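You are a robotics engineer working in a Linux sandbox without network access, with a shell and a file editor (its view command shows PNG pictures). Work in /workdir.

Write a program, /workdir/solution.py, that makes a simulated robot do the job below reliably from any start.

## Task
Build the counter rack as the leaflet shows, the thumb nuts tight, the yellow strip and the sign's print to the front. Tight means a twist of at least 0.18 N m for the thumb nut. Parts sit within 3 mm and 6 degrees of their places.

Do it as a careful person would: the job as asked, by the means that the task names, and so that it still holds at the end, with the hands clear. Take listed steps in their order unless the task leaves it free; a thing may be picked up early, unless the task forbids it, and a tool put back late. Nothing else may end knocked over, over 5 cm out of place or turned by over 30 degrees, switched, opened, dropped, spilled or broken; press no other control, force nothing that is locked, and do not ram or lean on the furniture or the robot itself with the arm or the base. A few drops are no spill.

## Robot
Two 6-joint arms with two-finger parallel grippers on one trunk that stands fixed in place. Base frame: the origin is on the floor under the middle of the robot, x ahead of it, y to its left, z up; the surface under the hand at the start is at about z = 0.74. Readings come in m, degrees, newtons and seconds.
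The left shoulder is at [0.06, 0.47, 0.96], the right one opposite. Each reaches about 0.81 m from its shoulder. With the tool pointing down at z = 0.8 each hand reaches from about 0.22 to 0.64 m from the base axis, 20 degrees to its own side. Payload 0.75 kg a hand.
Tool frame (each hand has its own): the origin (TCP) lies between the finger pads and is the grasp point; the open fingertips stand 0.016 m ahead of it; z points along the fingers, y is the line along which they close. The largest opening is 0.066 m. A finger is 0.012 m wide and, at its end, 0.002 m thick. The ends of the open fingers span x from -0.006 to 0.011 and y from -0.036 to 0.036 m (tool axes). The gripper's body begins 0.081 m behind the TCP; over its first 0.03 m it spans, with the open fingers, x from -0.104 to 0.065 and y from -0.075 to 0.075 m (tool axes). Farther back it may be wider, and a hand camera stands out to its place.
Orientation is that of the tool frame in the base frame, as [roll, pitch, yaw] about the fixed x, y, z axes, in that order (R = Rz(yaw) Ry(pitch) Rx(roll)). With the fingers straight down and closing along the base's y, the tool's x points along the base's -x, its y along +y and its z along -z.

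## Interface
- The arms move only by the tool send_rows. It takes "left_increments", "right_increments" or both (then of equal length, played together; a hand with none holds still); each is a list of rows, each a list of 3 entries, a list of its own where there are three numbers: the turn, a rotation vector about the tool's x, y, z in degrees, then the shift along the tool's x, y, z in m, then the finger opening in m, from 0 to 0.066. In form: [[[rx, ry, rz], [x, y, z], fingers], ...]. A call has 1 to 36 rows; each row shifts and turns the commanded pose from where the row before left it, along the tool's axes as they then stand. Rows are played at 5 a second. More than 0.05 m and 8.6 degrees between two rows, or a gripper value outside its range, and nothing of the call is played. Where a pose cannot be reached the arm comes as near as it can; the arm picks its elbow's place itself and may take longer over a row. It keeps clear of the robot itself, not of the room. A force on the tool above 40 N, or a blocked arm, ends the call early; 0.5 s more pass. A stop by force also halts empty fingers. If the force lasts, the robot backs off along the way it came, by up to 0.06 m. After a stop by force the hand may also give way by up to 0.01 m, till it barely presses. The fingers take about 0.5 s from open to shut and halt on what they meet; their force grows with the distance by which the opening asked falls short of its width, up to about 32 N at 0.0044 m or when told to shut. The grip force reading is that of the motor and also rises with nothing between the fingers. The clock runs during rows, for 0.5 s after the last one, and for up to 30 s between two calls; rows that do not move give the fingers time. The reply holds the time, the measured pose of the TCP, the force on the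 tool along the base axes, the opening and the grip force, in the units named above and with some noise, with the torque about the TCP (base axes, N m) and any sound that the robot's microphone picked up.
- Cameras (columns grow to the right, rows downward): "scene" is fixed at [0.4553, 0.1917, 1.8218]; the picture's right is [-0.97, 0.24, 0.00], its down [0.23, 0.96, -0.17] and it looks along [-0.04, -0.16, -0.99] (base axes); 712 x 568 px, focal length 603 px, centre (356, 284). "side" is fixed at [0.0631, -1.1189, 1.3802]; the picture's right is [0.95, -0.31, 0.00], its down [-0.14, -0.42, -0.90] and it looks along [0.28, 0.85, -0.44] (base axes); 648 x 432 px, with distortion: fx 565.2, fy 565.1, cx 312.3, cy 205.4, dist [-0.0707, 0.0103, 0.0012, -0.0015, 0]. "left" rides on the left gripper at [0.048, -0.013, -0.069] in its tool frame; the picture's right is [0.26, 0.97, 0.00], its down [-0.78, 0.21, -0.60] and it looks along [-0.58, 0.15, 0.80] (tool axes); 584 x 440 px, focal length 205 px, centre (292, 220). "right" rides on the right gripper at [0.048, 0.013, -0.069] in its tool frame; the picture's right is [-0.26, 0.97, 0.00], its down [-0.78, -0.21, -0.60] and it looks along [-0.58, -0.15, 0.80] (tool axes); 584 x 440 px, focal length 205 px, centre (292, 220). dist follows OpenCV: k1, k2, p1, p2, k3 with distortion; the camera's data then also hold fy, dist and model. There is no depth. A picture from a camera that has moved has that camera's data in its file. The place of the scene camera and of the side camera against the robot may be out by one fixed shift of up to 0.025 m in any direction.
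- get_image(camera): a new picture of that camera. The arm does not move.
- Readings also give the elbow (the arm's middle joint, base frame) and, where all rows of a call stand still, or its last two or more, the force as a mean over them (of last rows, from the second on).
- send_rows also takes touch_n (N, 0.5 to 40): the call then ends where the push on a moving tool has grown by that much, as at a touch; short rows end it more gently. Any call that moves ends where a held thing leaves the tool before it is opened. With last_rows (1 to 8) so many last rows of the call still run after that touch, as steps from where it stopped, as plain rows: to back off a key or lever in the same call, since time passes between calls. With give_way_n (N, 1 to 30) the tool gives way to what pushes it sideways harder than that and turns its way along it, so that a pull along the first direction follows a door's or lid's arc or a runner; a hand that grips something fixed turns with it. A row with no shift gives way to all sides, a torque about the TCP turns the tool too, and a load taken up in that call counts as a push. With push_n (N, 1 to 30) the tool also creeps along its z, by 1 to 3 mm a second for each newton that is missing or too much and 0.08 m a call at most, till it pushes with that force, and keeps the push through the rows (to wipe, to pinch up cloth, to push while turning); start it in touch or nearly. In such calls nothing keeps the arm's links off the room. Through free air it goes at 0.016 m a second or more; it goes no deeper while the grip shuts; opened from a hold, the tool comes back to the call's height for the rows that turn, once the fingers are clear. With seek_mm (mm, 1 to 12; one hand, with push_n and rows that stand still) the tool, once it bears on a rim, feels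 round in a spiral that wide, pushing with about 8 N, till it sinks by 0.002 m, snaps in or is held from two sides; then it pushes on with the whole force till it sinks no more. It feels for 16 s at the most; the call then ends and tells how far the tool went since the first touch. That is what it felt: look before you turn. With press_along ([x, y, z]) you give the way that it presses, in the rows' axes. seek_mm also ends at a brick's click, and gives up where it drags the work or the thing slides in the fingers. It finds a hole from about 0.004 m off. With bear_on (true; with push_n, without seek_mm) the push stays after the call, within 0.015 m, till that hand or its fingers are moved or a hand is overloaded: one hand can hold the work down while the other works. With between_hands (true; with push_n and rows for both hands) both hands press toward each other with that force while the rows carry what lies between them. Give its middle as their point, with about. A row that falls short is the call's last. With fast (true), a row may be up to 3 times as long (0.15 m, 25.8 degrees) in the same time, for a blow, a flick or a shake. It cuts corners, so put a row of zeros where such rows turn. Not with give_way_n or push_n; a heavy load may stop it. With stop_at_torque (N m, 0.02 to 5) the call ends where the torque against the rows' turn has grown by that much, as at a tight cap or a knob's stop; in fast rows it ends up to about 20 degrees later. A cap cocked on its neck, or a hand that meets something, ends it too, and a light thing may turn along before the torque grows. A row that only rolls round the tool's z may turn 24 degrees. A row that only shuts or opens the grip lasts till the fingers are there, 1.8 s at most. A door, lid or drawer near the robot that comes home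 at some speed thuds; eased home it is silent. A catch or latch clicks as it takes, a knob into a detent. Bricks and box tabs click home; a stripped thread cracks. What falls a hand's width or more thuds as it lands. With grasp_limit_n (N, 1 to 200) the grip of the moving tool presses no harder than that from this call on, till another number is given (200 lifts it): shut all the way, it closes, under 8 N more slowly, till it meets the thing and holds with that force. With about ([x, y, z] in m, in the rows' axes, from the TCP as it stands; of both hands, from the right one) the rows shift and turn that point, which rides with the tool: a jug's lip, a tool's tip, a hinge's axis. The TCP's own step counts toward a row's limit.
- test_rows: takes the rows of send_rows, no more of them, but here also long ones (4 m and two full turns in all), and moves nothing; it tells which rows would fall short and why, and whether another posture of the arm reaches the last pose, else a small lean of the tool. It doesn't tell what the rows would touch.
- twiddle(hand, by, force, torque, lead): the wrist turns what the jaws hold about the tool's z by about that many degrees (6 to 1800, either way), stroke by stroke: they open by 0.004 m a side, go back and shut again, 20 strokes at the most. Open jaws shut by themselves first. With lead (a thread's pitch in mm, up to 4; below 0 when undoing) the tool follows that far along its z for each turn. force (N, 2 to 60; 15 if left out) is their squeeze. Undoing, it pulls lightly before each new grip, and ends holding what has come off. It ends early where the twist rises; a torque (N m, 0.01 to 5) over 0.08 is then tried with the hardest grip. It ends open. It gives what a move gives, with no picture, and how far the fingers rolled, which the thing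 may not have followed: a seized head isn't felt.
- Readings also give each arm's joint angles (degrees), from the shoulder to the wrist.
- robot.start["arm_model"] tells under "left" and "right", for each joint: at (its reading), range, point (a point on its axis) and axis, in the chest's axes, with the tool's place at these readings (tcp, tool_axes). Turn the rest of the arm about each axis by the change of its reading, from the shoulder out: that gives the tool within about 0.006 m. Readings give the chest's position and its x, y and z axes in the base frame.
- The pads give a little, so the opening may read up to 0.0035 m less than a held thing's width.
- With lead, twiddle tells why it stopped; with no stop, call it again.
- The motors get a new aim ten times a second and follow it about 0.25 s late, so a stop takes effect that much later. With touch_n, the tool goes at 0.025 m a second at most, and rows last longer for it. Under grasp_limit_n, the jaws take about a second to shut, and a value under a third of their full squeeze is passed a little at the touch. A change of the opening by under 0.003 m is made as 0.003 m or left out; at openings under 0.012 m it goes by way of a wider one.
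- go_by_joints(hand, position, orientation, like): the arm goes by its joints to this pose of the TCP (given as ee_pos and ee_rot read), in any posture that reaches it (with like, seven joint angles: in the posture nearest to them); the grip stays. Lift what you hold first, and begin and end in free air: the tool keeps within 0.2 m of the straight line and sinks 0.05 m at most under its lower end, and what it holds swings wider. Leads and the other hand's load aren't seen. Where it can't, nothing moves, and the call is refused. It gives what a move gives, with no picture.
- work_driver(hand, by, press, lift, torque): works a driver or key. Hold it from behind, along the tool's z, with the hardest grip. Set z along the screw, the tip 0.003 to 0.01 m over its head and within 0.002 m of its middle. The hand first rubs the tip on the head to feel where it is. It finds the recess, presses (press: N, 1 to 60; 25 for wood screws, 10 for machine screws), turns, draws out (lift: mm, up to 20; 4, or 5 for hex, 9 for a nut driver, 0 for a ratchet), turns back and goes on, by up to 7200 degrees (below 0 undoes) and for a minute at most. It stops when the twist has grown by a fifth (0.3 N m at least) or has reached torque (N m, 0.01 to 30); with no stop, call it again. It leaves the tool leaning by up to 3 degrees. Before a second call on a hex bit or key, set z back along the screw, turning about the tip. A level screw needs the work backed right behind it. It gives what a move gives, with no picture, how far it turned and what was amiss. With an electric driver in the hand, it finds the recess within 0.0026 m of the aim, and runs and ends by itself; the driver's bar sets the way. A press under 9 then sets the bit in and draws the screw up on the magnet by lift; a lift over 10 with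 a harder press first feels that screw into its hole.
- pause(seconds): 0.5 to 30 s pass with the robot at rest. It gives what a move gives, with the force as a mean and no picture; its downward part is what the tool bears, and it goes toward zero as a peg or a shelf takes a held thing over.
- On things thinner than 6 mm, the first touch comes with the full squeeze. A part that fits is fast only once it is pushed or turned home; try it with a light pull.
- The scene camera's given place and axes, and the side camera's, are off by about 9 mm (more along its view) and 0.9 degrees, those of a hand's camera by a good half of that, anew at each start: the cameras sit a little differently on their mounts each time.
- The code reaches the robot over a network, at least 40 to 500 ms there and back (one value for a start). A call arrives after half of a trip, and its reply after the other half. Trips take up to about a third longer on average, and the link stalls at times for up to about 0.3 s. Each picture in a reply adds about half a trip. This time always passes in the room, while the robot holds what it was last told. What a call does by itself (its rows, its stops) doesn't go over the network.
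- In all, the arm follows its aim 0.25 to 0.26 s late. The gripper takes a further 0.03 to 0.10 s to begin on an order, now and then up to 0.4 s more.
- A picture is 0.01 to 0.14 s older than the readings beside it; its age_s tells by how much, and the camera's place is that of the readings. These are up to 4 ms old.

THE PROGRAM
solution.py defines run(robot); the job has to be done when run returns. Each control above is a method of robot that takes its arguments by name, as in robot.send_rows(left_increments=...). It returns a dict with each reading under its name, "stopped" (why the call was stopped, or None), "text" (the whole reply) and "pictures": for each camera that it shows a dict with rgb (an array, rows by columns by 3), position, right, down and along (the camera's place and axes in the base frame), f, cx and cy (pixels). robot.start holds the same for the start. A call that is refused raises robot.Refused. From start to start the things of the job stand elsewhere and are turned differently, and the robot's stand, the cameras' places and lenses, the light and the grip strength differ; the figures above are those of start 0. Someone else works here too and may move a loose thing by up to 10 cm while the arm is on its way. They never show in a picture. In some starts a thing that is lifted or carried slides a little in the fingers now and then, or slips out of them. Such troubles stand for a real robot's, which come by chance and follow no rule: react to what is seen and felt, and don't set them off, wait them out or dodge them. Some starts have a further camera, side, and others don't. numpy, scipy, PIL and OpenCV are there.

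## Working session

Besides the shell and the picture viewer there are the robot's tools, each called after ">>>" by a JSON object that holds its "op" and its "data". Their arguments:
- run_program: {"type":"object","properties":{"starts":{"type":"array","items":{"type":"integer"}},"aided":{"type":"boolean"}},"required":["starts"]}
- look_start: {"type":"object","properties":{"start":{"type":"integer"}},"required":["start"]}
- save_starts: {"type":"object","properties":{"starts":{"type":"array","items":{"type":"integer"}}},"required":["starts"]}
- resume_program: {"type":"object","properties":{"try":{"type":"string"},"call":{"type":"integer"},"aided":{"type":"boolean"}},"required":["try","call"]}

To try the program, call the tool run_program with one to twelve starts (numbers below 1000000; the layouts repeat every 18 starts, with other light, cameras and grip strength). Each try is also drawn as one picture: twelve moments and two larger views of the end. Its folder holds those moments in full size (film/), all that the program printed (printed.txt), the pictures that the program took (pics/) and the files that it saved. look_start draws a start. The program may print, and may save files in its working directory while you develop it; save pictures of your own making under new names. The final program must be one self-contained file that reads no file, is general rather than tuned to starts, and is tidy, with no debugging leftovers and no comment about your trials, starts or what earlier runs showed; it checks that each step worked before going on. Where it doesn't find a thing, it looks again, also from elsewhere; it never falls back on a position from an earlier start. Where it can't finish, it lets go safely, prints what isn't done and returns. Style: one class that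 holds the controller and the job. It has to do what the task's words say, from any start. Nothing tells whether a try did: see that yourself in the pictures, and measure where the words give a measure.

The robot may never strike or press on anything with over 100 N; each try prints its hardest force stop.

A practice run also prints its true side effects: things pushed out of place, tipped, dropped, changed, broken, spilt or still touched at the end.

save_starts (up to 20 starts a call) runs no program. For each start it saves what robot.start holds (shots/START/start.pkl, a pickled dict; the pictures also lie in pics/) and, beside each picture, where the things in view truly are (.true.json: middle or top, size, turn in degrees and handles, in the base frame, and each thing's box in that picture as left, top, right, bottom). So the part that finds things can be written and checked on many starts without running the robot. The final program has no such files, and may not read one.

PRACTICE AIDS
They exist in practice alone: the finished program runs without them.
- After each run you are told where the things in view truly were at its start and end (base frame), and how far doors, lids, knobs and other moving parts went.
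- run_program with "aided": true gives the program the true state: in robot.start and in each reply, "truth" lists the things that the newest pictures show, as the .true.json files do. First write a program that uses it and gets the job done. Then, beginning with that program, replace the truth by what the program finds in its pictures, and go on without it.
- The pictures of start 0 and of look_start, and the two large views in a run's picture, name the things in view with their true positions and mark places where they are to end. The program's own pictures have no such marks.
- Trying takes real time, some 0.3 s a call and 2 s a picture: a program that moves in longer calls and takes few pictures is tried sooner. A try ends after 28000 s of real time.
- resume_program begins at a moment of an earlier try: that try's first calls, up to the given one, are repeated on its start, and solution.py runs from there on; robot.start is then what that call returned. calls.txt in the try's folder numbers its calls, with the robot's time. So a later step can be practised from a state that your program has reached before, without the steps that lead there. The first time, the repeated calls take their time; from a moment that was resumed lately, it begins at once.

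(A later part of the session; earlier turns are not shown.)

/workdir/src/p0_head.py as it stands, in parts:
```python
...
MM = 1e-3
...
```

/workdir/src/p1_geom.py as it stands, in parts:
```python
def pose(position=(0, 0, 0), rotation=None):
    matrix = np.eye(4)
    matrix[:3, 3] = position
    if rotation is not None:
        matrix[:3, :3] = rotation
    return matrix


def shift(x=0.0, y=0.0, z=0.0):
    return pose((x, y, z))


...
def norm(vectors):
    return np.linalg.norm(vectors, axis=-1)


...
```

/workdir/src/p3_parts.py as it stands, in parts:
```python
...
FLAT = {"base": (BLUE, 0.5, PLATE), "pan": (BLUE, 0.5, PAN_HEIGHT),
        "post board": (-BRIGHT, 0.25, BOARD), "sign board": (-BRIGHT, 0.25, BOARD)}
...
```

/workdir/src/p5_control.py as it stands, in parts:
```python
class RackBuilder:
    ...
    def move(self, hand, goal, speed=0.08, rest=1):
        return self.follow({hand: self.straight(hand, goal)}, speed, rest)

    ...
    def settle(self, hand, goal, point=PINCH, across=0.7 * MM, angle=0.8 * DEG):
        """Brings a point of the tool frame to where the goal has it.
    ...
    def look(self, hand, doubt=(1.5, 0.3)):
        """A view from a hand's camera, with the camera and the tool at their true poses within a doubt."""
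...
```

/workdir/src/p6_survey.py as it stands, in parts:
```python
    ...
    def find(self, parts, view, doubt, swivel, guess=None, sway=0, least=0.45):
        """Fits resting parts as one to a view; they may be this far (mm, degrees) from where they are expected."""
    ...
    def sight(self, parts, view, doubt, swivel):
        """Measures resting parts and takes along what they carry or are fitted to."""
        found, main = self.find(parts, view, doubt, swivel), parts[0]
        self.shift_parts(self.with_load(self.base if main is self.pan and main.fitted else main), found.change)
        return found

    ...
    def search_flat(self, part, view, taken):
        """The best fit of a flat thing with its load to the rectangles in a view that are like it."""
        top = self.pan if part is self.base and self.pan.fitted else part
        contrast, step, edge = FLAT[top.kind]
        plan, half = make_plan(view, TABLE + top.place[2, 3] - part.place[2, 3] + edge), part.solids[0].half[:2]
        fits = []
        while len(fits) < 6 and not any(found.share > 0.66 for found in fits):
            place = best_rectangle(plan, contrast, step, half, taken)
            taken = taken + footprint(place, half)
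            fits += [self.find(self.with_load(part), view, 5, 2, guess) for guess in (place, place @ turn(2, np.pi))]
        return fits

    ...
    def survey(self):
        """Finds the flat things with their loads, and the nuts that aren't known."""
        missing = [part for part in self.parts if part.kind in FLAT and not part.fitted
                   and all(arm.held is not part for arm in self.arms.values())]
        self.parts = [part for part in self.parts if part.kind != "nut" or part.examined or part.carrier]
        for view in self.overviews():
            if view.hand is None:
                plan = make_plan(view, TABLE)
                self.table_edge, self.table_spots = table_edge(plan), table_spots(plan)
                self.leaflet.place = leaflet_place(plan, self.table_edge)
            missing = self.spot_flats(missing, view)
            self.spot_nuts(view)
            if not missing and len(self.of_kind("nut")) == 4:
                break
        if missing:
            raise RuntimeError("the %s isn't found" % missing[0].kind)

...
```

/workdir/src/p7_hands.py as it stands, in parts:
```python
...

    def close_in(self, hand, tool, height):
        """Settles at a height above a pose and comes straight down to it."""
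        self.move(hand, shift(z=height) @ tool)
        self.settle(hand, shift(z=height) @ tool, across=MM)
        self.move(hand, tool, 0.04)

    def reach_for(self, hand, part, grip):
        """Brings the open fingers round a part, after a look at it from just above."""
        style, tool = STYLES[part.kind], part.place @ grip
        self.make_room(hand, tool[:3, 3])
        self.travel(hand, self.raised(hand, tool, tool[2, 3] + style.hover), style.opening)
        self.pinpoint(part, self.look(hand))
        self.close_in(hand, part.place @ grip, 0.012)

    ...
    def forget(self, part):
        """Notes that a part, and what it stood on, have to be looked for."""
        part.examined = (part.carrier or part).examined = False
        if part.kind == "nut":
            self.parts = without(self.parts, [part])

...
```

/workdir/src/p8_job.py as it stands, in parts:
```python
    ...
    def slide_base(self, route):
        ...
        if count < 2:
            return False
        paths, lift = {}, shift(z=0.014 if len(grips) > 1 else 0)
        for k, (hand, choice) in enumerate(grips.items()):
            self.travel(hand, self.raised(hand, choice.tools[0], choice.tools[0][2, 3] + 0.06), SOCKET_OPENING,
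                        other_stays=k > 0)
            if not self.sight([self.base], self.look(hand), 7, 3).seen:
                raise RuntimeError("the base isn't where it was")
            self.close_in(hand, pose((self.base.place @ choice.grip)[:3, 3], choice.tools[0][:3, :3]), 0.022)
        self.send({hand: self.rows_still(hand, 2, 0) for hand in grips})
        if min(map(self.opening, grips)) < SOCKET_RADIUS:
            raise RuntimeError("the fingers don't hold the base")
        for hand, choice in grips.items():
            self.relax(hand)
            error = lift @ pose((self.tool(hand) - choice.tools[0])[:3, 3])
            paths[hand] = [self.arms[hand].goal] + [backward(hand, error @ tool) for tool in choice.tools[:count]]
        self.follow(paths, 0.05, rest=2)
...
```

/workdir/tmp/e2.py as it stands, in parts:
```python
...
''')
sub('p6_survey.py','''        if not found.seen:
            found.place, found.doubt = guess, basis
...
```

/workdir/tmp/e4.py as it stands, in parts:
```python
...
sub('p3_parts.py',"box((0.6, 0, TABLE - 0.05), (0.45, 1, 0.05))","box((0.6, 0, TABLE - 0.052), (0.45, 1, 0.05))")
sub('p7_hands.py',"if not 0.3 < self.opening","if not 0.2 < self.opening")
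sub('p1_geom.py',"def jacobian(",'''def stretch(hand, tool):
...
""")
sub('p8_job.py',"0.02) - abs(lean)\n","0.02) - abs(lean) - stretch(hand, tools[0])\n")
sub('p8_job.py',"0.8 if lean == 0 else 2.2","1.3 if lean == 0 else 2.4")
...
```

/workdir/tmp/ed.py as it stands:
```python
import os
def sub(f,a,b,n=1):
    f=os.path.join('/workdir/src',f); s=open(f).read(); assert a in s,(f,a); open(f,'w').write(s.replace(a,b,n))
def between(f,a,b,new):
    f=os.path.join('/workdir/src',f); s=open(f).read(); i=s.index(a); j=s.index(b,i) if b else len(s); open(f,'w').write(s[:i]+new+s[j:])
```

```bash
cd /workdir/tmp; python3 - <<'EOF'
exec(open('ed.py').read())
between('p7_hands.py','    def close_in(','    def reach_for(','''    def close_in(self, hand, part, tool):
        """Settles just above a grip and comes straight down to it, if a flat thing is seen to lie there still."""
        over = shift(z=0.022 if part.kind in FLAT else 0.012) @ tool
        self.move(hand, over)
        self.settle(hand, over, across=MM)
        if part.kind in FLAT:
            found = self.find([part], self.look(hand), 40, 1, least=0.4)
            if not found.seen or norm((found.place - part.place)[:2, 3]) > 0.035:
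                self.forget(part)
                raise RuntimeError("the %s has been moved" % part.kind)
        self.move(hand, tool, 0.04)

''')
sub('p7_hands.py','self.close_in(hand, part.place @ grip, 0.012)','self.close_in(hand, part, part.place @ grip)')
sub('p8_job.py','self.close_in(hand, pose((self.base.place @ choice.grip)[:3, 3], choice.tools[0][:3, :3]), 0.022)','self.close_in(hand, self.base, pose((self.base.place @ choice.grip)[:3, 3], choice.tools[0][:3, :3]))')
sub('p6_survey.py','part.kind in FLAT and not part.fitted','part.kind in FLAT and part.carrier is None')
sub('p6_survey.py','part is self.base and self.pan.fitted','part is self.base and self.pan.carrier')
sub('p6_survey.py','main is self.pan and main.fitted','main is self.pan and main.carrier')
EOF
cd /workdir/src; ./mk.sh xa.py; cat ../tmp/fk/all.sh; cat ../tmp/fk/dry.py; bash /workdir/tmp/fk/all.sh 2>&1 | tail -20 | cut -c1-200
```

```text
built
cd /workdir/tmp/fk; (python3 dry.py 0 1 2 3 4 5 6 7 8 > a.txt 2>&1 & python3 dry.py 9 10 11 12 13 14 15 16 17 > b.txt 2>&1; wait); cat a.txt b.txt | grep -v tightened | paste -s | sed 's/==/\n/g' | cut -c1-200; grep -H -E "FAULT" */log.txt | cut -c1-220
# logic-only dry run: perfect motion and an oracle for vision
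import sys,time,os,glob,json; sys.path[:0]=['/workdir','/workdir/src']
import numpy as np, solution as S, fake, lib
from types import SimpleNamespace as NS
S.lag=lambda q,w:np.zeros(6); S.Dev.draw=lambda *a:None; S.Dev.dump=lambda s:None; S.Dev.checkpoint=lambda s,n:None
def loc(*T):
    v,o,p=T[0].view,T[0].outline,T[0].place
    flip=o.__name__[:3] in('bas','pan','sig') and getattr(loc,'last',None) is not None and loc.v is v and loc.o==o.__name__ and (loc.last[:3,0]@p[:3,0])<0
    loc.last,loc.v,loc.o=p,v,o.__name__
    return NS(place=p,share=1,count=100,merit=100-flip,strain=0,doubt=S.spread(p,p,.2,.1),information=np.eye(6),state=np.zeros(T[0].basis.shape[1]))
S.locate=loc; S.find_stud=lambda v,n:n
class D(S.Dev):
    def get_bearings(s):
        for h in S.HANDS: s.park(h)
        P,s.table_edge=lib.layout(s.n0); s.scene_fix=np.eye(4); s.table_spots=S.table_spots(S.make_plan(s.overhead(),.74))
        for k in('base','pan','post board','sign board','leaflet'):
            p=s.of_kind(k)[0]; s.shift_parts(s.with_load(p),[q for q in P if q.kind==k][0].place@S.inverse(p.place))
        T={tuple(t['centre']):t for f in glob.glob(f'/workdir/shots/{s.n0}/pics/*.true.json') for t in json.load(open(f))['things'] if t['name']=='thumb nut'}
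        for t in T.values(): s.parts.append(S.make_part('nut',S.pose(t['centre'])@S.turn(2,(90 if t['tilt']==106 else 0)*S.DEG)@S.turn(1,t['tilt']*S.DEG)@S.shift(z=-.01525)))
    def examine_nut(s,nut):
        if not nut.examined: s.close_look(nut,.15,8); s.close_look(nut,.15,40,50); nut.examined=True
    def opening(s,h): return s.arms[h].grip or .02
    def check_grip(s,h,p): pass
    def twist(s,h): return .39
    def survey(s): pass
    def dip(s,h,top,d): S.RackBuilder.dip(s,h,top,[0.002]); return S.shift(z=-.0035*(len(d)==1))@top
    max_faults=0
class F(fake.Fake):
    k=0
    def send_rows(s,**kw):
        r=super().send_rows(**kw)
        if 'stop_at_torque' in kw:
            s.k+=1
            if s.k%8==0: r['stopped']='torque'
        s.t=getattr(s,'t',0)+.9+.2*len(kw.get('left_increments') or kw['right_increments']); r['t']=round(s.t); return r
for n in map(int,sys.argv[1:]):
    os.makedirs(str(n),exist_ok=True); os.chdir(str(n)); open('log.txt','w').close()
    d=D(F(n)); d.n0=n; t=time.process_time(); print('== layout',n)
    try: d.build()
    except KeyboardInterrupt: pass
    print('calls',d.robot.n,'t',d.robot.t,'cpu',round(time.process_time()-t)); os.chdir('..')

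 layout 0	The rack is built.	calls 587 t 1313 cpu 42	
 layout 1	The rack is built.	calls 532 t 1185 cpu 27	
 layout 2	The rack is built.	calls 553 t 1240 cpu 32	
 layout 3	The rack is built.	calls 531 t 1182 cpu 22	
 layout 4	The rack is built.	calls 534 t 1207 cpu 34	
 layout 5	The rack is built.	calls 531 t 1177 cpu 24	
 layout 6	The rack is built.	calls 531 t 1186 cpu 30	
 layout 7	The rack is built.	calls 532 t 1191 cpu 21	
 layout 8	The rack is built.	calls 555 t 1249 cpu 30	
 layout 9	The rack is built.	calls 534 t 1198 cpu 26	
 layout 10	The rack is built.	calls 531 t 1186 cpu 23	
 layout 11	The rack is built.	calls 550 t 1225 cpu 40	
 layout 12	The rack is built.	calls 532 t 1185 cpu 24	
 layout 13	The rack is built.	calls 549 t 1216 cpu 23	
 layout 14	The rack is built.	calls 556 t 1243 cpu 29	
 layout 15	The rack is built.	calls 531 t 1178 cpu 23	
 layout 16	The rack is built.	calls 531 t 1182 cpu 23	
 layout 17	The rack is built.	calls 531 t 1179 cpu 26
```

>>> {"op": "run_program", "data": {"starts": [36,20,29,46,57,59,62,63,66,67,69,71], "aided": true}}

```text
start 36: the program ran to its end; ended at 1975 s after 706 calls; force stops 0; side effects: none; picture: runs/035_start36/film.png
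truly, at the start (base frame, m): rack base middle [0.438, 0.03, 0.759], turned -90.0 degrees; top pan middle [0.345, 0.331, 0.751], turned 97.0 degrees; rack post middle [0.483, -0.171, 0.819], turned -90.0 degrees; rack post middle [0.483, -0.227, 0.819], turned -90.0 degrees; rack post middle [0.483, -0.283, 0.819], turned -90.0 degrees; rack post middle [0.483, -0.339, 0.819], turned -90.0 degrees; wire guard middle [0.502, 0.315, 0.779], turned -97.0 degrees; price sign middle [0.554, 0.308, 0.787], turned -97.0 degrees; thumb nut middle [0.377, -0.127, 0.757], turned -148.0 degrees; thumb nut middle [0.398, -0.227, 0.765], turned 90.0 degrees; thumb nut middle [0.398, -0.283, 0.765], turned 90.0 degrees; thumb nut middle [0.359, -0.423, 0.755], turned 85.0 degrees; post board middle [0.438, -0.255, 0.752], turned -90.0 degrees; sign board middle [0.526, 0.312, 0.757], turned -97.0 degrees; counter rack leaflet middle [0.748, 0.03, 0.873], turned -90.0 degrees
truly, at the end (base frame, m): rack base middle [0.4, 0.017, 0.759], turned -95.0 degrees; top pan middle [0.402, 0.017, 0.892], turned -94.0 degrees; rack post middle [0.455, 0.108, 0.825], turned 7.0 degrees; rack post middle [0.36, 0.115, 0.825], turned -28.0 degrees; rack post middle [0.441, -0.081, 0.825], turned -179.0 degrees; rack post middle [0.345, -0.073, 0.825], turned -45.0 degrees; wire guard middle [0.333, 0.023, 0.785], turned -95.0 degrees; price sign middle [0.472, 0.011, 0.921], turned -94.0 degrees; thumb nut middle [0.441, -0.08, 0.899], turned -160.0 degrees; thumb nut middle [0.455, 0.108, 0.899], turned 91.0 degrees; thumb nut middle [0.36, 0.115, 0.899], turned -92.0 degrees; thumb nut middle [0.345, -0.073, 0.899], turned -76.0 degrees
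nut 1: the nut doesn't meet the stud
The rack is built.
real 2844 cpu 222 calls 706

start 20: the program ran to its end; ended at 1679 s after 704 calls; force stops 0; side effects: none; picture: runs/035_start20/film.png
truly, at the start (base frame, m): rack base middle [0.468, 0.025, 0.759], turned 90.0 degrees; top pan middle [0.458, 0.314, 0.751], turned -104.0 degrees; rack post middle [0.582, -0.176, 0.819], turned -90.0 degrees; rack post middle [0.582, -0.232, 0.819], turned -90.0 degrees; rack post middle [0.582, -0.287, 0.819], turned -90.0 degrees; rack post middle [0.581, -0.343, 0.819], turned -90.0 degrees; wire guard middle [0.619, 0.36, 0.779], turned -94.0 degrees; price sign middle [0.672, 0.356, 0.787], turned -94.0 degrees; thumb nut middle [0.515, -0.172, 0.765], turned 161.0 degrees; thumb nut middle [0.497, -0.231, 0.765], turned 90.0 degrees; thumb nut middle [0.504, -0.28, 0.765], turned -108.0 degrees; thumb nut middle [0.503, -0.358, 0.765], turned -37.0 degrees
truly, at the end (base frame, m): rack base middle [0.411, 0.008, 0.759], turned -90.0 degrees; top pan middle [0.411, 0.007, 0.892], turned -90.0 degrees; rack post middle [0.459, 0.103, 0.825], turned -17.0 degrees; rack post middle [0.363, 0.103, 0.825], turned -28.0 degrees; rack post middle [0.46, -0.086, 0.825], turned -49.0 degrees; rack post middle [0.363, -0.087, 0.825], turned -52.0 degrees; wire guard middle [0.343, 0.008, 0.785], turned -90.0 degrees; price sign middle [0.482, 0.007, 0.921], turned -90.0 degrees; thumb nut middle [0.46, -0.086, 0.899], turned -23.0 degrees; thumb nut middle [0.459, 0.103, 0.899], turned 79.0 degrees; thumb nut middle [0.363, 0.103, 0.899], turned 96.0 degrees; thumb nut middle [0.363, -0.087, 0.899], turned 27.0 degrees
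truly, parts that move: order box front bottom flap turns from 90 (shut) to 0 (open) degrees: 0 at the start, 0 to 0 on the way, 0 at the end
The rack is built.
real 2551 cpu 181 calls 704

start 29: the program ran to its end; ended at 241 s after 89 calls; force stops 1, the hardest at 40 N; side effects: none; picture: runs/035_start29/film.png
truly, at the start (base frame, m): rack base middle [0.427, 0.042, 0.759], turned -81.0 degrees; top pan middle [0.43, 0.382, 0.751], turned -90.0 degrees; rack post middle [0.533, -0.171, 0.819], turned -90.0 degrees; rack post middle [0.533, -0.227, 0.819], turned -90.0 degrees; rack post middle [0.533, -0.283, 0.819], turned -90.0 degrees; rack post middle [0.533, -0.339, 0.819], turned -90.0 degrees; wire guard middle [0.569, 0.359, 0.779], turned -86.0 degrees; price sign middle [0.622, 0.363, 0.787], turned -86.0 degrees; thumb nut middle [0.465, -0.094, 0.755], turned -103.0 degrees; thumb nut middle [0.456, -0.203, 0.765], turned -153.0 degrees; thumb nut middle [0.446, -0.271, 0.765], turned -99.0 degrees; thumb nut middle [0.45, -0.352, 0.765], turned 78.0 degrees; post board middle [0.488, -0.255, 0.752], turned -90.0 degrees; sign board middle [0.594, 0.361, 0.757], turned -86.0 degrees
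truly, at the end (base frame, m): rack base middle [0.427, 0.042, 0.759], turned -81.0 degrees; top pan middle [0.43, 0.382, 0.751], turned -90.0 degrees; rack post middle [0.533, -0.171, 0.819], turned -90.0 degrees; rack post middle [0.533, -0.227, 0.819], turned -90.0 degrees; rack post middle [0.533, -0.283, 0.819], turned -90.0 degrees; rack post middle [0.533, -0.339, 0.819], turned -90.0 degrees; wire guard middle [0.569, 0.359, 0.779], turned -86.0 degrees; price sign middle [0.622, 0.363, 0.787], turned -86.0 degrees; thumb nut middle [0.348, -0.191, 0.755], turned -156.0 degrees; thumb nut middle [0.456, -0.203, 0.765], turned -153.0 degrees; thumb nut middle [0.446, -0.271, 0.765], turned -99.0 degrees; thumb nut middle [0.45, -0.352, 0.765], turned 78.0 degrees
sorting the nuts: stopped in row 33 (left hand): the force on the tool passed its limit at 40 N (the readings are from after the stop); the commanded pose is now the measured one
sorting the nuts: the left hand has no clear way
sorting the nuts: the left hand has no clear way
sorting the nuts: the left hand has no clear way
sorting the nuts: the left hand has no clear way
Not done: sorting the nuts, the base, the guard, post 1, post 2, post 3, post 4, the top pan, nut 1, nut 2, nut 3, nut 4, the sign
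real 434 cpu 63 calls 89

start 46: the program ran to its end; ended at 2045 s after 818 calls; force stops 0; side effects: none; picture: runs/035_start46/film.png
truly, at the start (base frame, m): rack base middle [0.538, 0.08, 0.759], turned -90.0 degrees; top pan middle [0.454, 0.426, 0.751], turned -85.0 degrees; rack post middle [0.583, -0.121, 0.819], turned -90.0 degrees; rack post middle [0.583, -0.177, 0.819], turned -90.0 degrees; rack post middle [0.583, -0.233, 0.819], turned -90.0 degrees; rack post middle [0.583, -0.289, 0.819], turned -90.0 degrees; wire guard middle [0.605, 0.385, 0.779], turned -91.0 degrees; price sign middle [0.658, 0.384, 0.787], turned -91.0 degrees; thumb nut middle [0.509, -0.125, 0.765], turned -80.0 degrees; thumb nut middle [0.498, -0.177, 0.765], turned 90.0 degrees; thumb nut middle [0.498, -0.233, 0.765], turned 90.0 degrees; thumb nut middle [0.498, -0.289, 0.765], turned 90.0 degrees; sign board middle [0.63, 0.384, 0.757], turned -91.0 degrees
truly, at the end (base frame, m): rack base middle [0.4, 0.049, 0.759], turned -90.0 degrees; top pan middle [0.399, 0.049, 0.892], turned -90.0 degrees; rack post middle [0.447, 0.144, 0.825], turned -39.0 degrees; rack post middle [0.352, 0.145, 0.825], turned -36.0 degrees; rack post middle [0.447, -0.047, 0.825], turned -96.0 degrees; rack post middle [0.351, -0.045, 0.825], turned -66.0 degrees; wire guard middle [0.331, 0.05, 0.785], turned -90.0 degrees; price sign middle [0.469, 0.048, 0.921], turned -90.0 degrees; thumb nut middle [0.352, 0.145, 0.899], turned -137.0 degrees; thumb nut middle [0.447, 0.144, 0.899], turned 17.0 degrees; thumb nut middle [0.351, -0.045, 0.899], turned 124.0 degrees; thumb nut middle [0.447, -0.047, 0.899], turned 66.0 degrees
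sorting the nuts: the nut isn't where it was
The rack is built.
real 3130 cpu 294 calls 818

start 57: the program ran to its end; ended at 1631 s after 653 calls; force stops 0; side effects: none; picture: runs/035_start57/film.png
truly, at the start (base frame, m): rack base middle [0.488, 0.03, 0.759], turned -90.0 degrees; top pan middle [0.4, 0.32, 0.751], turned 94.0 degrees; rack post middle [0.526, -0.17, 0.819], turned -92.0 degrees; rack post middle [0.524, -0.226, 0.819], turned -92.0 degrees; rack post middle [0.522, -0.282, 0.819], turned -92.0 degrees; rack post middle [0.52, -0.338, 0.819], turned -92.0 degrees; wire guard middle [0.567, 0.357, 0.779], turned -97.0 degrees; price sign middle [0.619, 0.35, 0.787], turned -97.0 degrees; thumb nut middle [0.423, -0.15, 0.765], turned 180.0 degrees; thumb nut middle [0.439, -0.223, 0.765], turned 88.0 degrees; thumb nut middle [0.437, -0.279, 0.765], turned 88.0 degrees; thumb nut middle [0.435, -0.335, 0.765], turned 88.0 degrees; post board middle [0.478, -0.253, 0.752], turned -92.0 degrees; sign board middle [0.592, 0.353, 0.757], turned -97.0 degrees
truly, at the end (base frame, m): rack base middle [0.398, 0.018, 0.759], turned -94.0 degrees; top pan middle [0.398, 0.017, 0.892], turned -94.0 degrees; rack post middle [0.453, 0.11, 0.825], turned -11.0 degrees; rack post middle [0.357, 0.116, 0.825], turned -4.0 degrees; rack post middle [0.438, -0.08, 0.825], turned -160.0 degrees; rack post middle [0.342, -0.073, 0.825], turned -54.0 degrees; wire guard middle [0.33, 0.024, 0.785], turned -95.0 degrees; price sign middle [0.468, 0.014, 0.921], turned -94.0 degrees; thumb nut middle [0.438, -0.08, 0.899], turned 122.0 degrees; thumb nut middle [0.453, 0.11, 0.899], turned -106.0 degrees; thumb nut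 middle [0.357, 0.116, 0.899], turned -82.0 degrees; thumb nut middle [0.342, -0.073, 0.899], turned 133.0 degrees
The rack is built.
real 2546 cpu 184 calls 653

start 59: the program ran to its end; ended at 1811 s after 750 calls; force stops 0; side effects: none; picture: runs/035_start59/film.png
truly, at the start (base frame, m): rack base middle [0.419, 0.039, 0.759], turned -113.0 degrees; top pan middle [0.402, 0.333, 0.751], turned -85.0 degrees; rack post middle [0.533, -0.171, 0.819], turned -90.0 degrees; rack post middle [0.533, -0.227, 0.819], turned -90.0 degrees; rack post middle [0.533, -0.283, 0.819], turned -90.0 degrees; rack post middle [0.533, -0.339, 0.819], turned -90.0 degrees; wire guard middle [0.553, 0.311, 0.779], turned -93.0 degrees; price sign middle [0.606, 0.308, 0.787], turned -93.0 degrees; thumb nut middle [0.463, -0.157, 0.765], turned -139.0 degrees; thumb nut middle [0.456, -0.222, 0.765], turned 175.0 degrees; thumb nut middle [0.448, -0.283, 0.765], turned 90.0 degrees; thumb nut middle [0.46, -0.366, 0.765], turned 54.0 degrees; post board middle [0.488, -0.255, 0.752], turned -90.0 degrees; sign board middle [0.578, 0.31, 0.757], turned -93.0 degrees
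truly, at the end (base frame, m): rack base middle [0.392, 0.021, 0.759], turned -94.0 degrees; top pan middle [0.394, 0.021, 0.892], turned -94.0 degrees; rack post middle [0.446, 0.113, 0.825], turned -6.0 degrees; rack post middle [0.351, 0.119, 0.825], turned -5.0 degrees; rack post middle [0.433, -0.076, 0.825], turned -173.0 degrees; rack post middle [0.337, -0.07, 0.825], turned -72.0 degrees; wire guard middle [0.324, 0.026, 0.785], turned -94.0 degrees; price sign middle [0.462, 0.015, 0.921], turned -94.0 degrees; thumb nut middle [0.337, -0.07, 0.899], turned -50.0 degrees; thumb nut middle [0.446, 0.113, 0.899], turned 61.0 degrees; thumb nut middle [0.351, 0.119, 0.899], turned 21.0 degrees; thumb nut middle [0.433, -0.076, 0.899], turned 120.0 degrees
nut 4: the nut isn't where it was
The rack is built.
real 2690 cpu 223 calls 750

start 62: the program ran to its end; ended at 1574 s after 662 calls; force stops 0; side effects: none; picture: runs/035_start62/film.png
truly, at the start (base frame, m): rack base middle [0.479, 0.029, 0.759], turned 100.0 degrees; top pan middle [0.459, 0.332, 0.751], turned 77.0 degrees; rack post middle [0.583, -0.171, 0.819], turned -90.0 degrees; rack post middle [0.583, -0.227, 0.819], turned -90.0 degrees; rack post middle [0.583, -0.283, 0.819], turned -90.0 degrees; rack post middle [0.583, -0.339, 0.819], turned -90.0 degrees; wire guard middle [0.608, 0.31, 0.779], turned -90.0 degrees; price sign middle [0.661, 0.31, 0.787], turned -90.0 degrees; thumb nut middle [0.498, -0.171, 0.765], turned 90.0 degrees; thumb nut middle [0.498, -0.227, 0.765], turned 90.0 degrees; thumb nut middle [0.498, -0.283, 0.765], turned 90.0 degrees; thumb nut middle [0.498, -0.339, 0.765], turned 90.0 degrees; sign board middle [0.633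, 0.31, 0.757], turned -90.0 degrees
truly, at the end (base frame, m): rack base middle [0.405, 0.007, 0.759], turned -91.0 degrees; top pan middle [0.406, 0.006, 0.892], turned -91.0 degrees; rack post middle [0.454, 0.101, 0.825], turned -19.0 degrees; rack post middle [0.359, 0.102, 0.825], turned -29.0 degrees; rack post middle [0.452, -0.088, 0.825], turned -142.0 degrees; rack post middle [0.356, -0.087, 0.825], turned -48.0 degrees; wire guard middle [0.337, 0.008, 0.785], turned -91.0 degrees; price sign middle [0.477, 0.005, 0.921], turned -90.0 degrees; thumb nut middle [0.452, -0.088, 0.899], turned -62.0 degrees; thumb nut middle [0.454, 0.101, 0.899], turned 95.0 degrees; thumb nut middle [0.359, 0.102, 0.899], turned -102.0 degrees; thumb nut middle [0.356, -0.087, 0.899], turned 139.0 degrees
The rack is built.
real 2456 cpu 196 calls 662

start 63: the program ran to its end; ended at 1468 s after 616 calls; force stops 0; side effects: none; picture: runs/035_start63/film.png
truly, at the start (base frame, m): rack base middle [0.438, 0.13, 0.759], turned -90.0 degrees; top pan middle [0.366, 0.434, 0.751], turned -90.0 degrees; rack post middle [0.48, -0.074, 0.819], turned -94.0 degrees; rack post middle [0.476, -0.13, 0.819], turned -94.0 degrees; rack post middle [0.472, -0.186, 0.819], turned -94.0 degrees; rack post middle [0.469, -0.242, 0.819], turned -94.0 degrees; wire guard middle [0.522, 0.451, 0.779], turned -77.0 degrees; price sign middle [0.574, 0.463, 0.787], turned -77.0 degrees; thumb nut middle [0.395, -0.068, 0.765], turned 86.0 degrees; thumb nut middle [0.391, -0.124, 0.765], turned 86.0 degrees; thumb nut middle [0.388, -0.18, 0.765], turned 86.0 degrees; thumb nut middle [0.372, -0.262, 0.765], turned 53.0 degrees; post board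 middle [0.429, -0.155, 0.752], turned -94.0 degrees; sign board middle [0.547, 0.457, 0.757], turned -77.0 degrees; counter rack leaflet middle [0.748, 0.13, 0.873], turned -90.0 degrees
truly, at the end (base frame, m): rack base middle [0.304, 0.104, 0.759], turned -89.0 degrees; top pan middle [0.305, 0.104, 0.892], turned -89.0 degrees; rack post middle [0.349, 0.201, 0.825], turned 128.0 degrees; rack post middle [0.254, 0.198, 0.825], turned 4.0 degrees; rack post middle [0.354, 0.01, 0.825], turned -125.0 degrees; rack post middle [0.258, 0.008, 0.825], turned -79.0 degrees; price sign middle [0.375, 0.106, 0.921], turned -89.0 degrees; thumb nut middle [0.258, 0.008, 0.899], turned 16.0 degrees; thumb nut middle [0.349, 0.201, 0.899], turned 26.0 degrees; thumb nut middle [0.254, 0.198, 0.899], turned -96.0 degrees; thumb nut middle [0.354, 0.01, 0.899], turned 45.0 degrees
The rack is built.
real 2311 cpu 167 calls 616

start 66: the program ran to its end; ended at 170 s after 66 calls; force stops 0; side effects: none; picture: runs/035_start66/film.png
truly, at the start (base frame, m): rack base middle [0.488, 0.03, 0.759], turned -90.0 degrees; top pan middle [0.423, 0.391, 0.751], turned -86.0 degrees; rack post middle [0.533, -0.171, 0.819], turned -90.0 degrees; rack post middle [0.533, -0.227, 0.819], turned -90.0 degrees; rack post middle [0.533, -0.283, 0.819], turned -90.0 degrees; rack post middle [0.533, -0.339, 0.819], turned -90.0 degrees; wire guard middle [0.558, 0.31, 0.779], turned -90.0 degrees; price sign middle [0.611, 0.31, 0.787], turned -90.0 degrees; thumb nut middle [0.406, -0.144, 0.765], turned -22.0 degrees; thumb nut middle [0.447, -0.202, 0.765], turned -75.0 degrees; thumb nut middle [0.463, -0.274, 0.765], turned -175.0 degrees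; thumb nut middle [0.456, -0.362, 0.765], turned 25.0 degrees; post board middle [0.488, -0.255, 0.752], turned -90.0 degrees
truly, at the end (base frame, m): rack base middle [0.488, 0.03, 0.759], turned -90.0 degrees; top pan middle [0.423, 0.391, 0.751], turned -86.0 degrees; rack post middle [0.533, -0.171, 0.819], turned -90.0 degrees; rack post middle [0.533, -0.227, 0.819], turned -90.0 degrees; rack post middle [0.533, -0.283, 0.819], turned -90.0 degrees; rack post middle [0.533, -0.339, 0.819], turned -90.0 degrees; wire guard middle [0.558, 0.31, 0.779], turned -90.0 degrees; price sign middle [0.611, 0.31, 0.787], turned -90.0 degrees; thumb nut middle [0.406, -0.144, 0.765], turned -22.0 degrees; thumb nut middle [0.447, -0.202, 0.765], turned -75.0 degrees; thumb nut middle [0.463, -0.274, 0.765], turned -175.0 degrees; thumb nut middle [0.456, -0.362, 0.765], turned 25.0 degrees
sorting the nuts: a nut isn't where it was
sorting the nuts: a nut isn't where it was
sorting the nuts: a nut isn't where it was
sorting the nuts: a nut isn't where it was
sorting the nuts: a nut isn't where it was
Not done: sorting the nuts, the base, the guard, post 1, post 2, post 3, post 4, the top pan, nut 1, nut 2, nut 3, nut 4, the sign
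real 285 cpu 41 calls 66

start 67: the program ran to its end; ended at 1712 s after 672 calls; force stops 0; side effects: none; picture: runs/035_start67/film.png
truly, at the start (base frame, m): rack base middle [0.538, 0.08, 0.759], turned -90.0 degrees; top pan middle [0.472, 0.362, 0.751], turned -90.0 degrees; rack post middle [0.583, -0.121, 0.819], turned -90.0 degrees; rack post middle [0.583, -0.177, 0.819], turned -90.0 degrees; rack post middle [0.583, -0.233, 0.819], turned -90.0 degrees; rack post middle [0.583, -0.289, 0.819], turned -90.0 degrees; wire guard middle [0.612, 0.375, 0.779], turned -91.0 degrees; price sign middle [0.665, 0.373, 0.787], turned -91.0 degrees; thumb nut middle [0.502, -0.101, 0.765], turned -42.0 degrees; thumb nut middle [0.487, -0.154, 0.765], turned 44.0 degrees; thumb nut middle [0.498, -0.233, 0.765], turned 90.0 degrees; thumb nut middle [0.498, -0.316, 0.765], turned 144.0 degrees
truly, at the end (base frame, m): rack base middle [0.402, 0.047, 0.759], turned -90.0 degrees; top pan middle [0.403, 0.047, 0.892], turned -89.0 degrees; rack post middle [0.449, 0.142, 0.825], turned -33.0 degrees; rack post middle [0.354, 0.142, 0.825], turned -23.0 degrees; rack post middle [0.45, -0.049, 0.825], turned -106.0 degrees; rack post middle [0.354, -0.047, 0.825], turned -69.0 degrees; wire guard middle [0.334, 0.047, 0.785], turned -90.0 degrees; price sign middle [0.474, 0.048, 0.921], turned -89.0 degrees; thumb nut middle [0.355, -0.047, 0.899], turned -121.0 degrees; thumb nut middle [0.45, -0.049, 0.899], turned -111.0 degrees; thumb nut middle [0.449, 0.142, 0.899], turned -9.0 degrees; thumb nut middle [0.354, 0.142, 0.899], turned -21.0 degrees
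The rack is built.
real 2494 cpu 164 calls 672

start 69: the program ran to its end; ended at 1468 s after 643 calls; force stops 0; side effects: none; picture: runs/035_start69/film.png
truly, at the start (base frame, m): rack base middle [0.459, 0.051, 0.759], turned -90.0 degrees; top pan middle [0.4, 0.39, 0.751], turned -98.0 degrees; rack post middle [0.533, -0.171, 0.819], turned -90.0 degrees; rack post middle [0.533, -0.227, 0.819], turned -90.0 degrees; rack post middle [0.533, -0.283, 0.819], turned -90.0 degrees; rack post middle [0.533, -0.339, 0.819], turned -90.0 degrees; wire guard middle [0.549, 0.312, 0.779], turned -91.0 degrees; price sign middle [0.602, 0.311, 0.787], turned -91.0 degrees; thumb nut middle [0.448, -0.171, 0.765], turned 90.0 degrees; thumb nut middle [0.448, -0.227, 0.765], turned 90.0 degrees; thumb nut middle [0.462, -0.292, 0.765], turned 34.0 degrees; thumb nut middle [0.448, -0.339, 0.765], turned 90.0 degrees; sign board middle [0.574, 0.312, 0.757], turned -91.0 degrees; post board middle [0.488, -0.255, 0.752], turned -90.0 degrees; counter rack leaflet middle [0.798, 0.03, 0.873], turned -90.0 degrees
truly, at the end (base frame, m): rack base middle [0.401, 0.012, 0.759], turned -90.0 degrees; top pan middle [0.403, 0.011, 0.892], turned -90.0 degrees; rack post middle [0.45, 0.106, 0.825], turned -2.0 degrees; rack post middle [0.353, 0.106, 0.825], turned -22.0 degrees; rack post middle [0.449, -0.083, 0.825], turned -159.0 degrees; rack post middle [0.353, -0.082, 0.825], turned -140.0 degrees; wire guard middle [0.333, 0.012, 0.785], turned -90.0 degrees; price sign middle [0.473, 0.01, 0.921], turned -90.0 degrees; thumb nut middle [0.449, -0.082, 0.899], turned -74.0 degrees; thumb nut middle [0.45, 0.106, 0.899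], turned -24.0 degrees; thumb nut middle [0.353, 0.106, 0.899], turned -177.0 degrees; thumb nut middle [0.353, -0.082, 0.899], turned 161.0 degrees
The rack is built.
real 2352 cpu 182 calls 643

start 71: the program ran to its end; ended at 1720 s after 642 calls; force stops 0; side effects: none; picture: runs/035_start71/film.png
truly, at the start (base frame, m): rack base middle [0.488, 0.03, 0.759], turned -90.0 degrees; top pan middle [0.416, 0.344, 0.751], turned -88.0 degrees; rack post middle [0.523, -0.179, 0.819], turned -91.0 degrees; rack post middle [0.523, -0.235, 0.819], turned -91.0 degrees; rack post middle [0.522, -0.291, 0.819], turned -91.0 degrees; rack post middle [0.522, -0.347, 0.819], turned -91.0 degrees; wire guard middle [0.581, 0.381, 0.779], turned -111.0 degrees; price sign middle [0.631, 0.361, 0.787], turned -111.0 degrees; thumb nut middle [0.427, -0.185, 0.765], turned -128.0 degrees; thumb nut middle [0.438, -0.234, 0.765], turned 89.0 degrees; thumb nut middle [0.437, -0.29, 0.765], turned 89.0 degrees; thumb nut middle [0.437, -0.346, 0.765], turned 89.0 degrees; post board middle [0.478, -0.262, 0.752], turned -91.0 degrees; sign board middle [0.605, 0.372, 0.757], turned -111.0 degrees
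truly, at the end (base frame, m): rack base middle [0.403, 0.004, 0.759], turned -90.0 degrees; top pan middle [0.402, 0.004, 0.892], turned -90.0 degrees; rack post middle [0.45, 0.1, 0.825], turned -2.0 degrees; rack post middle [0.355, 0.099, 0.825], turned -29.0 degrees; rack post middle [0.45, -0.09, 0.825], turned -121.0 degrees; rack post middle [0.356, -0.091, 0.825], turned -62.0 degrees; wire guard middle [0.335, 0.005, 0.785], turned -89.0 degrees; price sign middle [0.63, 0.362, 0.787], turned -111.0 degrees; thumb nut middle [0.463, -0.096, 0.9], turned 141.0 degrees; thumb nut middle [0.45, 0.1, 0.899], turned -81.0 degrees; thumb nut middle [0.355, 0.099, 0.899], turned -20.0 degrees; thumb nut middle [0.445, -0.053, 0.897], turned 69.0 degrees
nut 3: the nut doesn't stay on the stud
nut 3: the nut doesn't stay on the stud
nut 3: there is no grip for a nut
nut 3: there is no grip for a nut
nut 3: there is no grip for a nut
Not done: nut 3, nut 4, the sign
real 2519 cpu 257 calls 642
```

```bash
cd /workdir/runs; sed -n '/sorting the nuts/,$p' 035_start29/log.txt | cut -c1-230 | head -50; echo; sed -n '/sorting the nuts/,$p' 035_start66/log.txt | cut -c1-260 | head -22
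```

```text
[26] ===== sorting the nuts t 76.0 cpu 17
[30] nut examined True [-5, 5, 1] tilt 0 [([0.45, -0.352, 0.765], 78.0, 0, [0.75, 0.781])]
[34] nut examined True [-6, 5, 1] tilt 0 [([0.446, -0.271, 0.765], -99.0, 0, [0.75, 0.781])]
[38] nut examined True [-6, 5, 0] tilt 0 [([0.456, -0.203, 0.765], -153.0, 0, [0.75, 0.781])]
[42] nut examined True [-6, 6, 0] tilt 180 [([0.465, -0.094, 0.755], -103.0, 180, [0.74, 0.771])]
[42] PICK nut right cost 0.4 lean 0 0 [ 44.  54.  59.  -0.  67. -54.] [ 45.  29. 108.   0.  43.   0.] to [ 0.34   -0.188   0.7705]
[44]   fit ['right'] nut 26 0.68 strain 0.3 [-0.7 -0.1  0.1  0.  -0.  -0. ] sd [0.3 0.6 1.4]
[45] settle right True 0 [-0.5  0.1 -0.9] -> [-0.5  0.1 -0.9] [-0.1 -0.1 -0.1]
[49]   fit ['right'] nut 17 0.74 strain 1.7 [-2.1  0.1  1.   0.3  0.4  0. ] sd [0.7 0.4 0.8]
[49]   fit ['right'] nut 18 0.78 strain 1.8 [-5.6 -0.4  3.3 -1.3  5.5 -0. ] sd [1.7 0.6 2.3]
[49]   fit ['right'] nut 20 0.87 strain 0.8 [-2.   0.1  1.5 -0.3  2.3 -0. ] sd [1.5 0.5 1.8]
[49]   fit ['right'] nut 20 0.87 strain 1.3 [-0.4  0.4 -2.9  0.4 -1.5  0. ] sd [1.5 0.5 1.8]
[49]   fit ['right'] nut 19 0.79 strain 2.3 [ 1.8  0.5 -6.  -1.4 -3.6 -0. ] sd [1.9 0.4 2. ]
[49]   fit ['right'] nut 11 0.41 strain 0.4 [ 0.3  0.2  0.  -0.6  1.7 -0. ] sd [1.8 0.4 2.3]
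[49]   held [ 1.9 -0.1 -0.5  0.3 -2.5  0. ] open 0.0195 [([0.465, -0.093, 0.773], -103.0, 180, [0.758, 0.789])]
[51]   fit ['right'] nut 20 0.87 strain 0.5 [-0.1  0.2 -0.1  0.1 -0.4  0. ] sd [0.7 0.4 0.8]
[60] nut examined True [-6, 5, 0] tilt 180 [([0.348, -0.191, 0.755], -156.0, 180, [0.74, 0.771])]
[60] PICK nut left cost 4.1 lean 50 40 [-68.  63.  56.  27.  13. -31.] [ 38.  40. 104. -33.  67. -30.] to [0.388  0.5953 0.7533]
[63]   fit ['left'] nut 44 0.96 strain 2.1 [-0.6  4.9 -2.4 -0.  -0.  -0. ] sd [0.6 0.8 0.8]
[64] settle left True 0 [-0.5 -0.5 -0.3] -> [-0.5 -0.5 -0.3] [ 0.   0.1 -0.1]
[68]   fit ['left'] nut 28 0.82 strain 1.0 [-0.1  0.   1.  -0.6 -0.1  0.6] sd [0.8 0.4 0.4]
[68]   fit ['left'] nut 34 0.97 strain 2.8 [ 1.9 -0.7  7.9 -2.8 -3.3  3.1] sd [1.1 0.5 0.4]
[68]   fit ['left'] nut 33 0.97 strain 1.6 [ 1.9 -0.5  1.8 -2.1 -3.7  2.4] sd [1.2 0.5 0.4]
[68]   fit ['left'] nut 32 0.94 strain 1.6 [ 2.2 -0.4 -4.  -1.6 -3.   1.8] sd [1.2 0.4 0.5]
[68]   fit ['left'] nut 32 0.94 strain 2.8 [ 2.4 -0.3 -9.9 -1.4 -3.   1.6] sd [1.3 0.4 0.5]
[68]   fit ['left'] nut 26 0.74 strain 4.0 [  3.4  -0.3 -15.3  -0.1  -1.2   0.1] sd [1.4 0.4 0.6]
[68]   held [-0.   1.   2.6  4.2  3.3 -0.1] open 0.0208 [([0.347, -0.191, 0.768], -157.0, 177, [0.751, 0.784])]
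[69] STOP send_rows stopped in row 33 (left hand): the force on the tool passed its limit at 40 N (the readings are from after the stop); the commanded pose is now the me
[69] FAULT stopped in row 33 (left hand): the force on the tool passed its limit at 40 N (the readings are from after the stop); the commanded pose is now the measured one ['sort_nuts', 'move_nut', 'set_down', 'travel', 'follow', 
[72] SURVEY edge 0.272 leaflet [0.692 0.038] [('base', [-8, 4, 0, 0]), ('pan', [-6, 5, 0, 0]), ('post board', [0.48, -0.25, 0.752]), ('sign board', [-6, 5, 0, 0]), ('nut', [-5, 5, 1]), ('nut', [-6, 5, 1]), ('nut', [-6, 5, 0]), ('n
[75] SURVEY edge 0.272 leaflet [0.692 0.038] [('base', [-8, 4, 0, 0]), ('pan', [-6, 5, 0, 0]), ('post board', [0.48, -0.25, 0.752]), ('sign board', [-6, 5, 0, 0]), ('nut', [-5, 5, 1]), ('nut', [-6, 5, 1]), ('nut', [-6, 5, 0]), ('n
[78] SURVEY edge 0.272 leaflet [0.692 0.038] [('base', [-8, 4, 0, 0]), ('pan', [-6, 5, 0, 0]), ('post board', [0.48, -0.25, 0.752]), ('sign board', [-6, 5, 0, 0]), ('nut', [-5, 5, 1]), ('nut', [-6, 5, 1]), ('nut', [-6, 5, 0]), ('n
[80] SURVEY edge 0.272 leaflet [0.692 0.038] [('base', [-8, 4, 0, 0]), ('pan', [-6, 5, 0, 0]), ('post board', [0.48, -0.25, 0.752]), ('sign board', [-6, 5, 0, 0]), ('nut', [-5, 5, 1]), ('nut', [-6, 5, 1]), ('nut', [-6, 5, 0]), ('n
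[80] CHECKPOINT sortingthenuts
[80] ===== clearing the hands t 217.7 cpu 63
[83]   fit ['left'] nut 32 0.91 strain 1.1 [ 0.4 -0.3 -0.1 -0.9 -0.8  0.9] sd [0.8 0.4 0.3]
[89] CHECKPOINT clearingthehands

[25] ===== sorting the nuts t 72.2 cpu 15
[29] nut examined False [129, -319, -10] tilt 0 [([0.456, -0.362, 0.765], 25.0, 0, [0.75, 0.781])]
[29] FAULT a nut isn't where it was ['sort_nuts', 'examine_nut', 'call', 'examine_nut']
[34] SURVEY edge 0.28400000000000003 leaflet [0.704 0.026] [('base', [6, 3, 0, 0]), ('pan', [5, 4, 0, 0]), ('post board', [0.496, -0.253, 0.752]), ('sign board', [0.587, 0.315, 0.757]), ('nut', [129, -319, -10]), ('nut', [5, 2, 0]), ('nut', [5, 2, 0]), ('nut',
[38] nut examined False [129, -319, -10] tilt 0 [([0.456, -0.362, 0.765], 25.0, 0, [0.75, 0.781])]
[38] FAULT a nut isn't where it was ['sort_nuts', 'examine_nut', 'call', 'examine_nut']
[43] SURVEY edge 0.28400000000000003 leaflet [0.704 0.026] [('base', [6, 3, 0, 0]), ('pan', [5, 4, 0, 0]), ('post board', [0.496, -0.253, 0.752]), ('sign board', [0.587, 0.315, 0.757]), ('nut', [129, -319, -10]), ('nut', [5, 2, 0]), ('nut', [5, 2, 0]), ('nut',
[47] nut examined False [129, -319, -10] tilt 0 [([0.456, -0.362, 0.765], 25.0, 0, [0.75, 0.781])]
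[47] FAULT a nut isn't where it was ['sort_nuts', 'examine_nut', 'call', 'examine_nut']
[52] SURVEY edge 0.28400000000000003 leaflet [0.704 0.026] [('base', [6, 3, 0, 0]), ('pan', [5, 4, 0, 0]), ('post board', [0.496, -0.253, 0.752]), ('sign board', [0.587, 0.315, 0.757]), ('nut', [129, -319, -10]), ('nut', [5, 2, 0]), ('nut', [5, 2, 0]), ('nut',
[56] nut examined False [129, -319, -10] tilt 0 [([0.456, -0.362, 0.765], 25.0, 0, [0.75, 0.781])]
[56] FAULT a nut isn't where it was ['sort_nuts', 'examine_nut', 'call', 'examine_nut']
[61] SURVEY edge 0.28400000000000003 leaflet [0.704 0.026] [('base', [6, 3, 0, 0]), ('pan', [5, 4, 0, 0]), ('post board', [0.496, -0.253, 0.752]), ('sign board', [0.587, 0.315, 0.757]), ('nut', [129, -319, -10]), ('nut', [5, 2, 0]), ('nut', [5, 2, 0]), ('nut',
[65] nut examined False [129, -319, -10] tilt 0 [([0.456, -0.362, 0.765], 25.0, 0, [0.75, 0.781])]
[65] FAULT a nut isn't where it was ['sort_nuts', 'examine_nut', 'call', 'examine_nut']
[65] CHECKPOINT sortingthenuts
[65] ===== clearing the hands t 163.8 cpu 41
[66] CHECKPOINT clearingthehands
```

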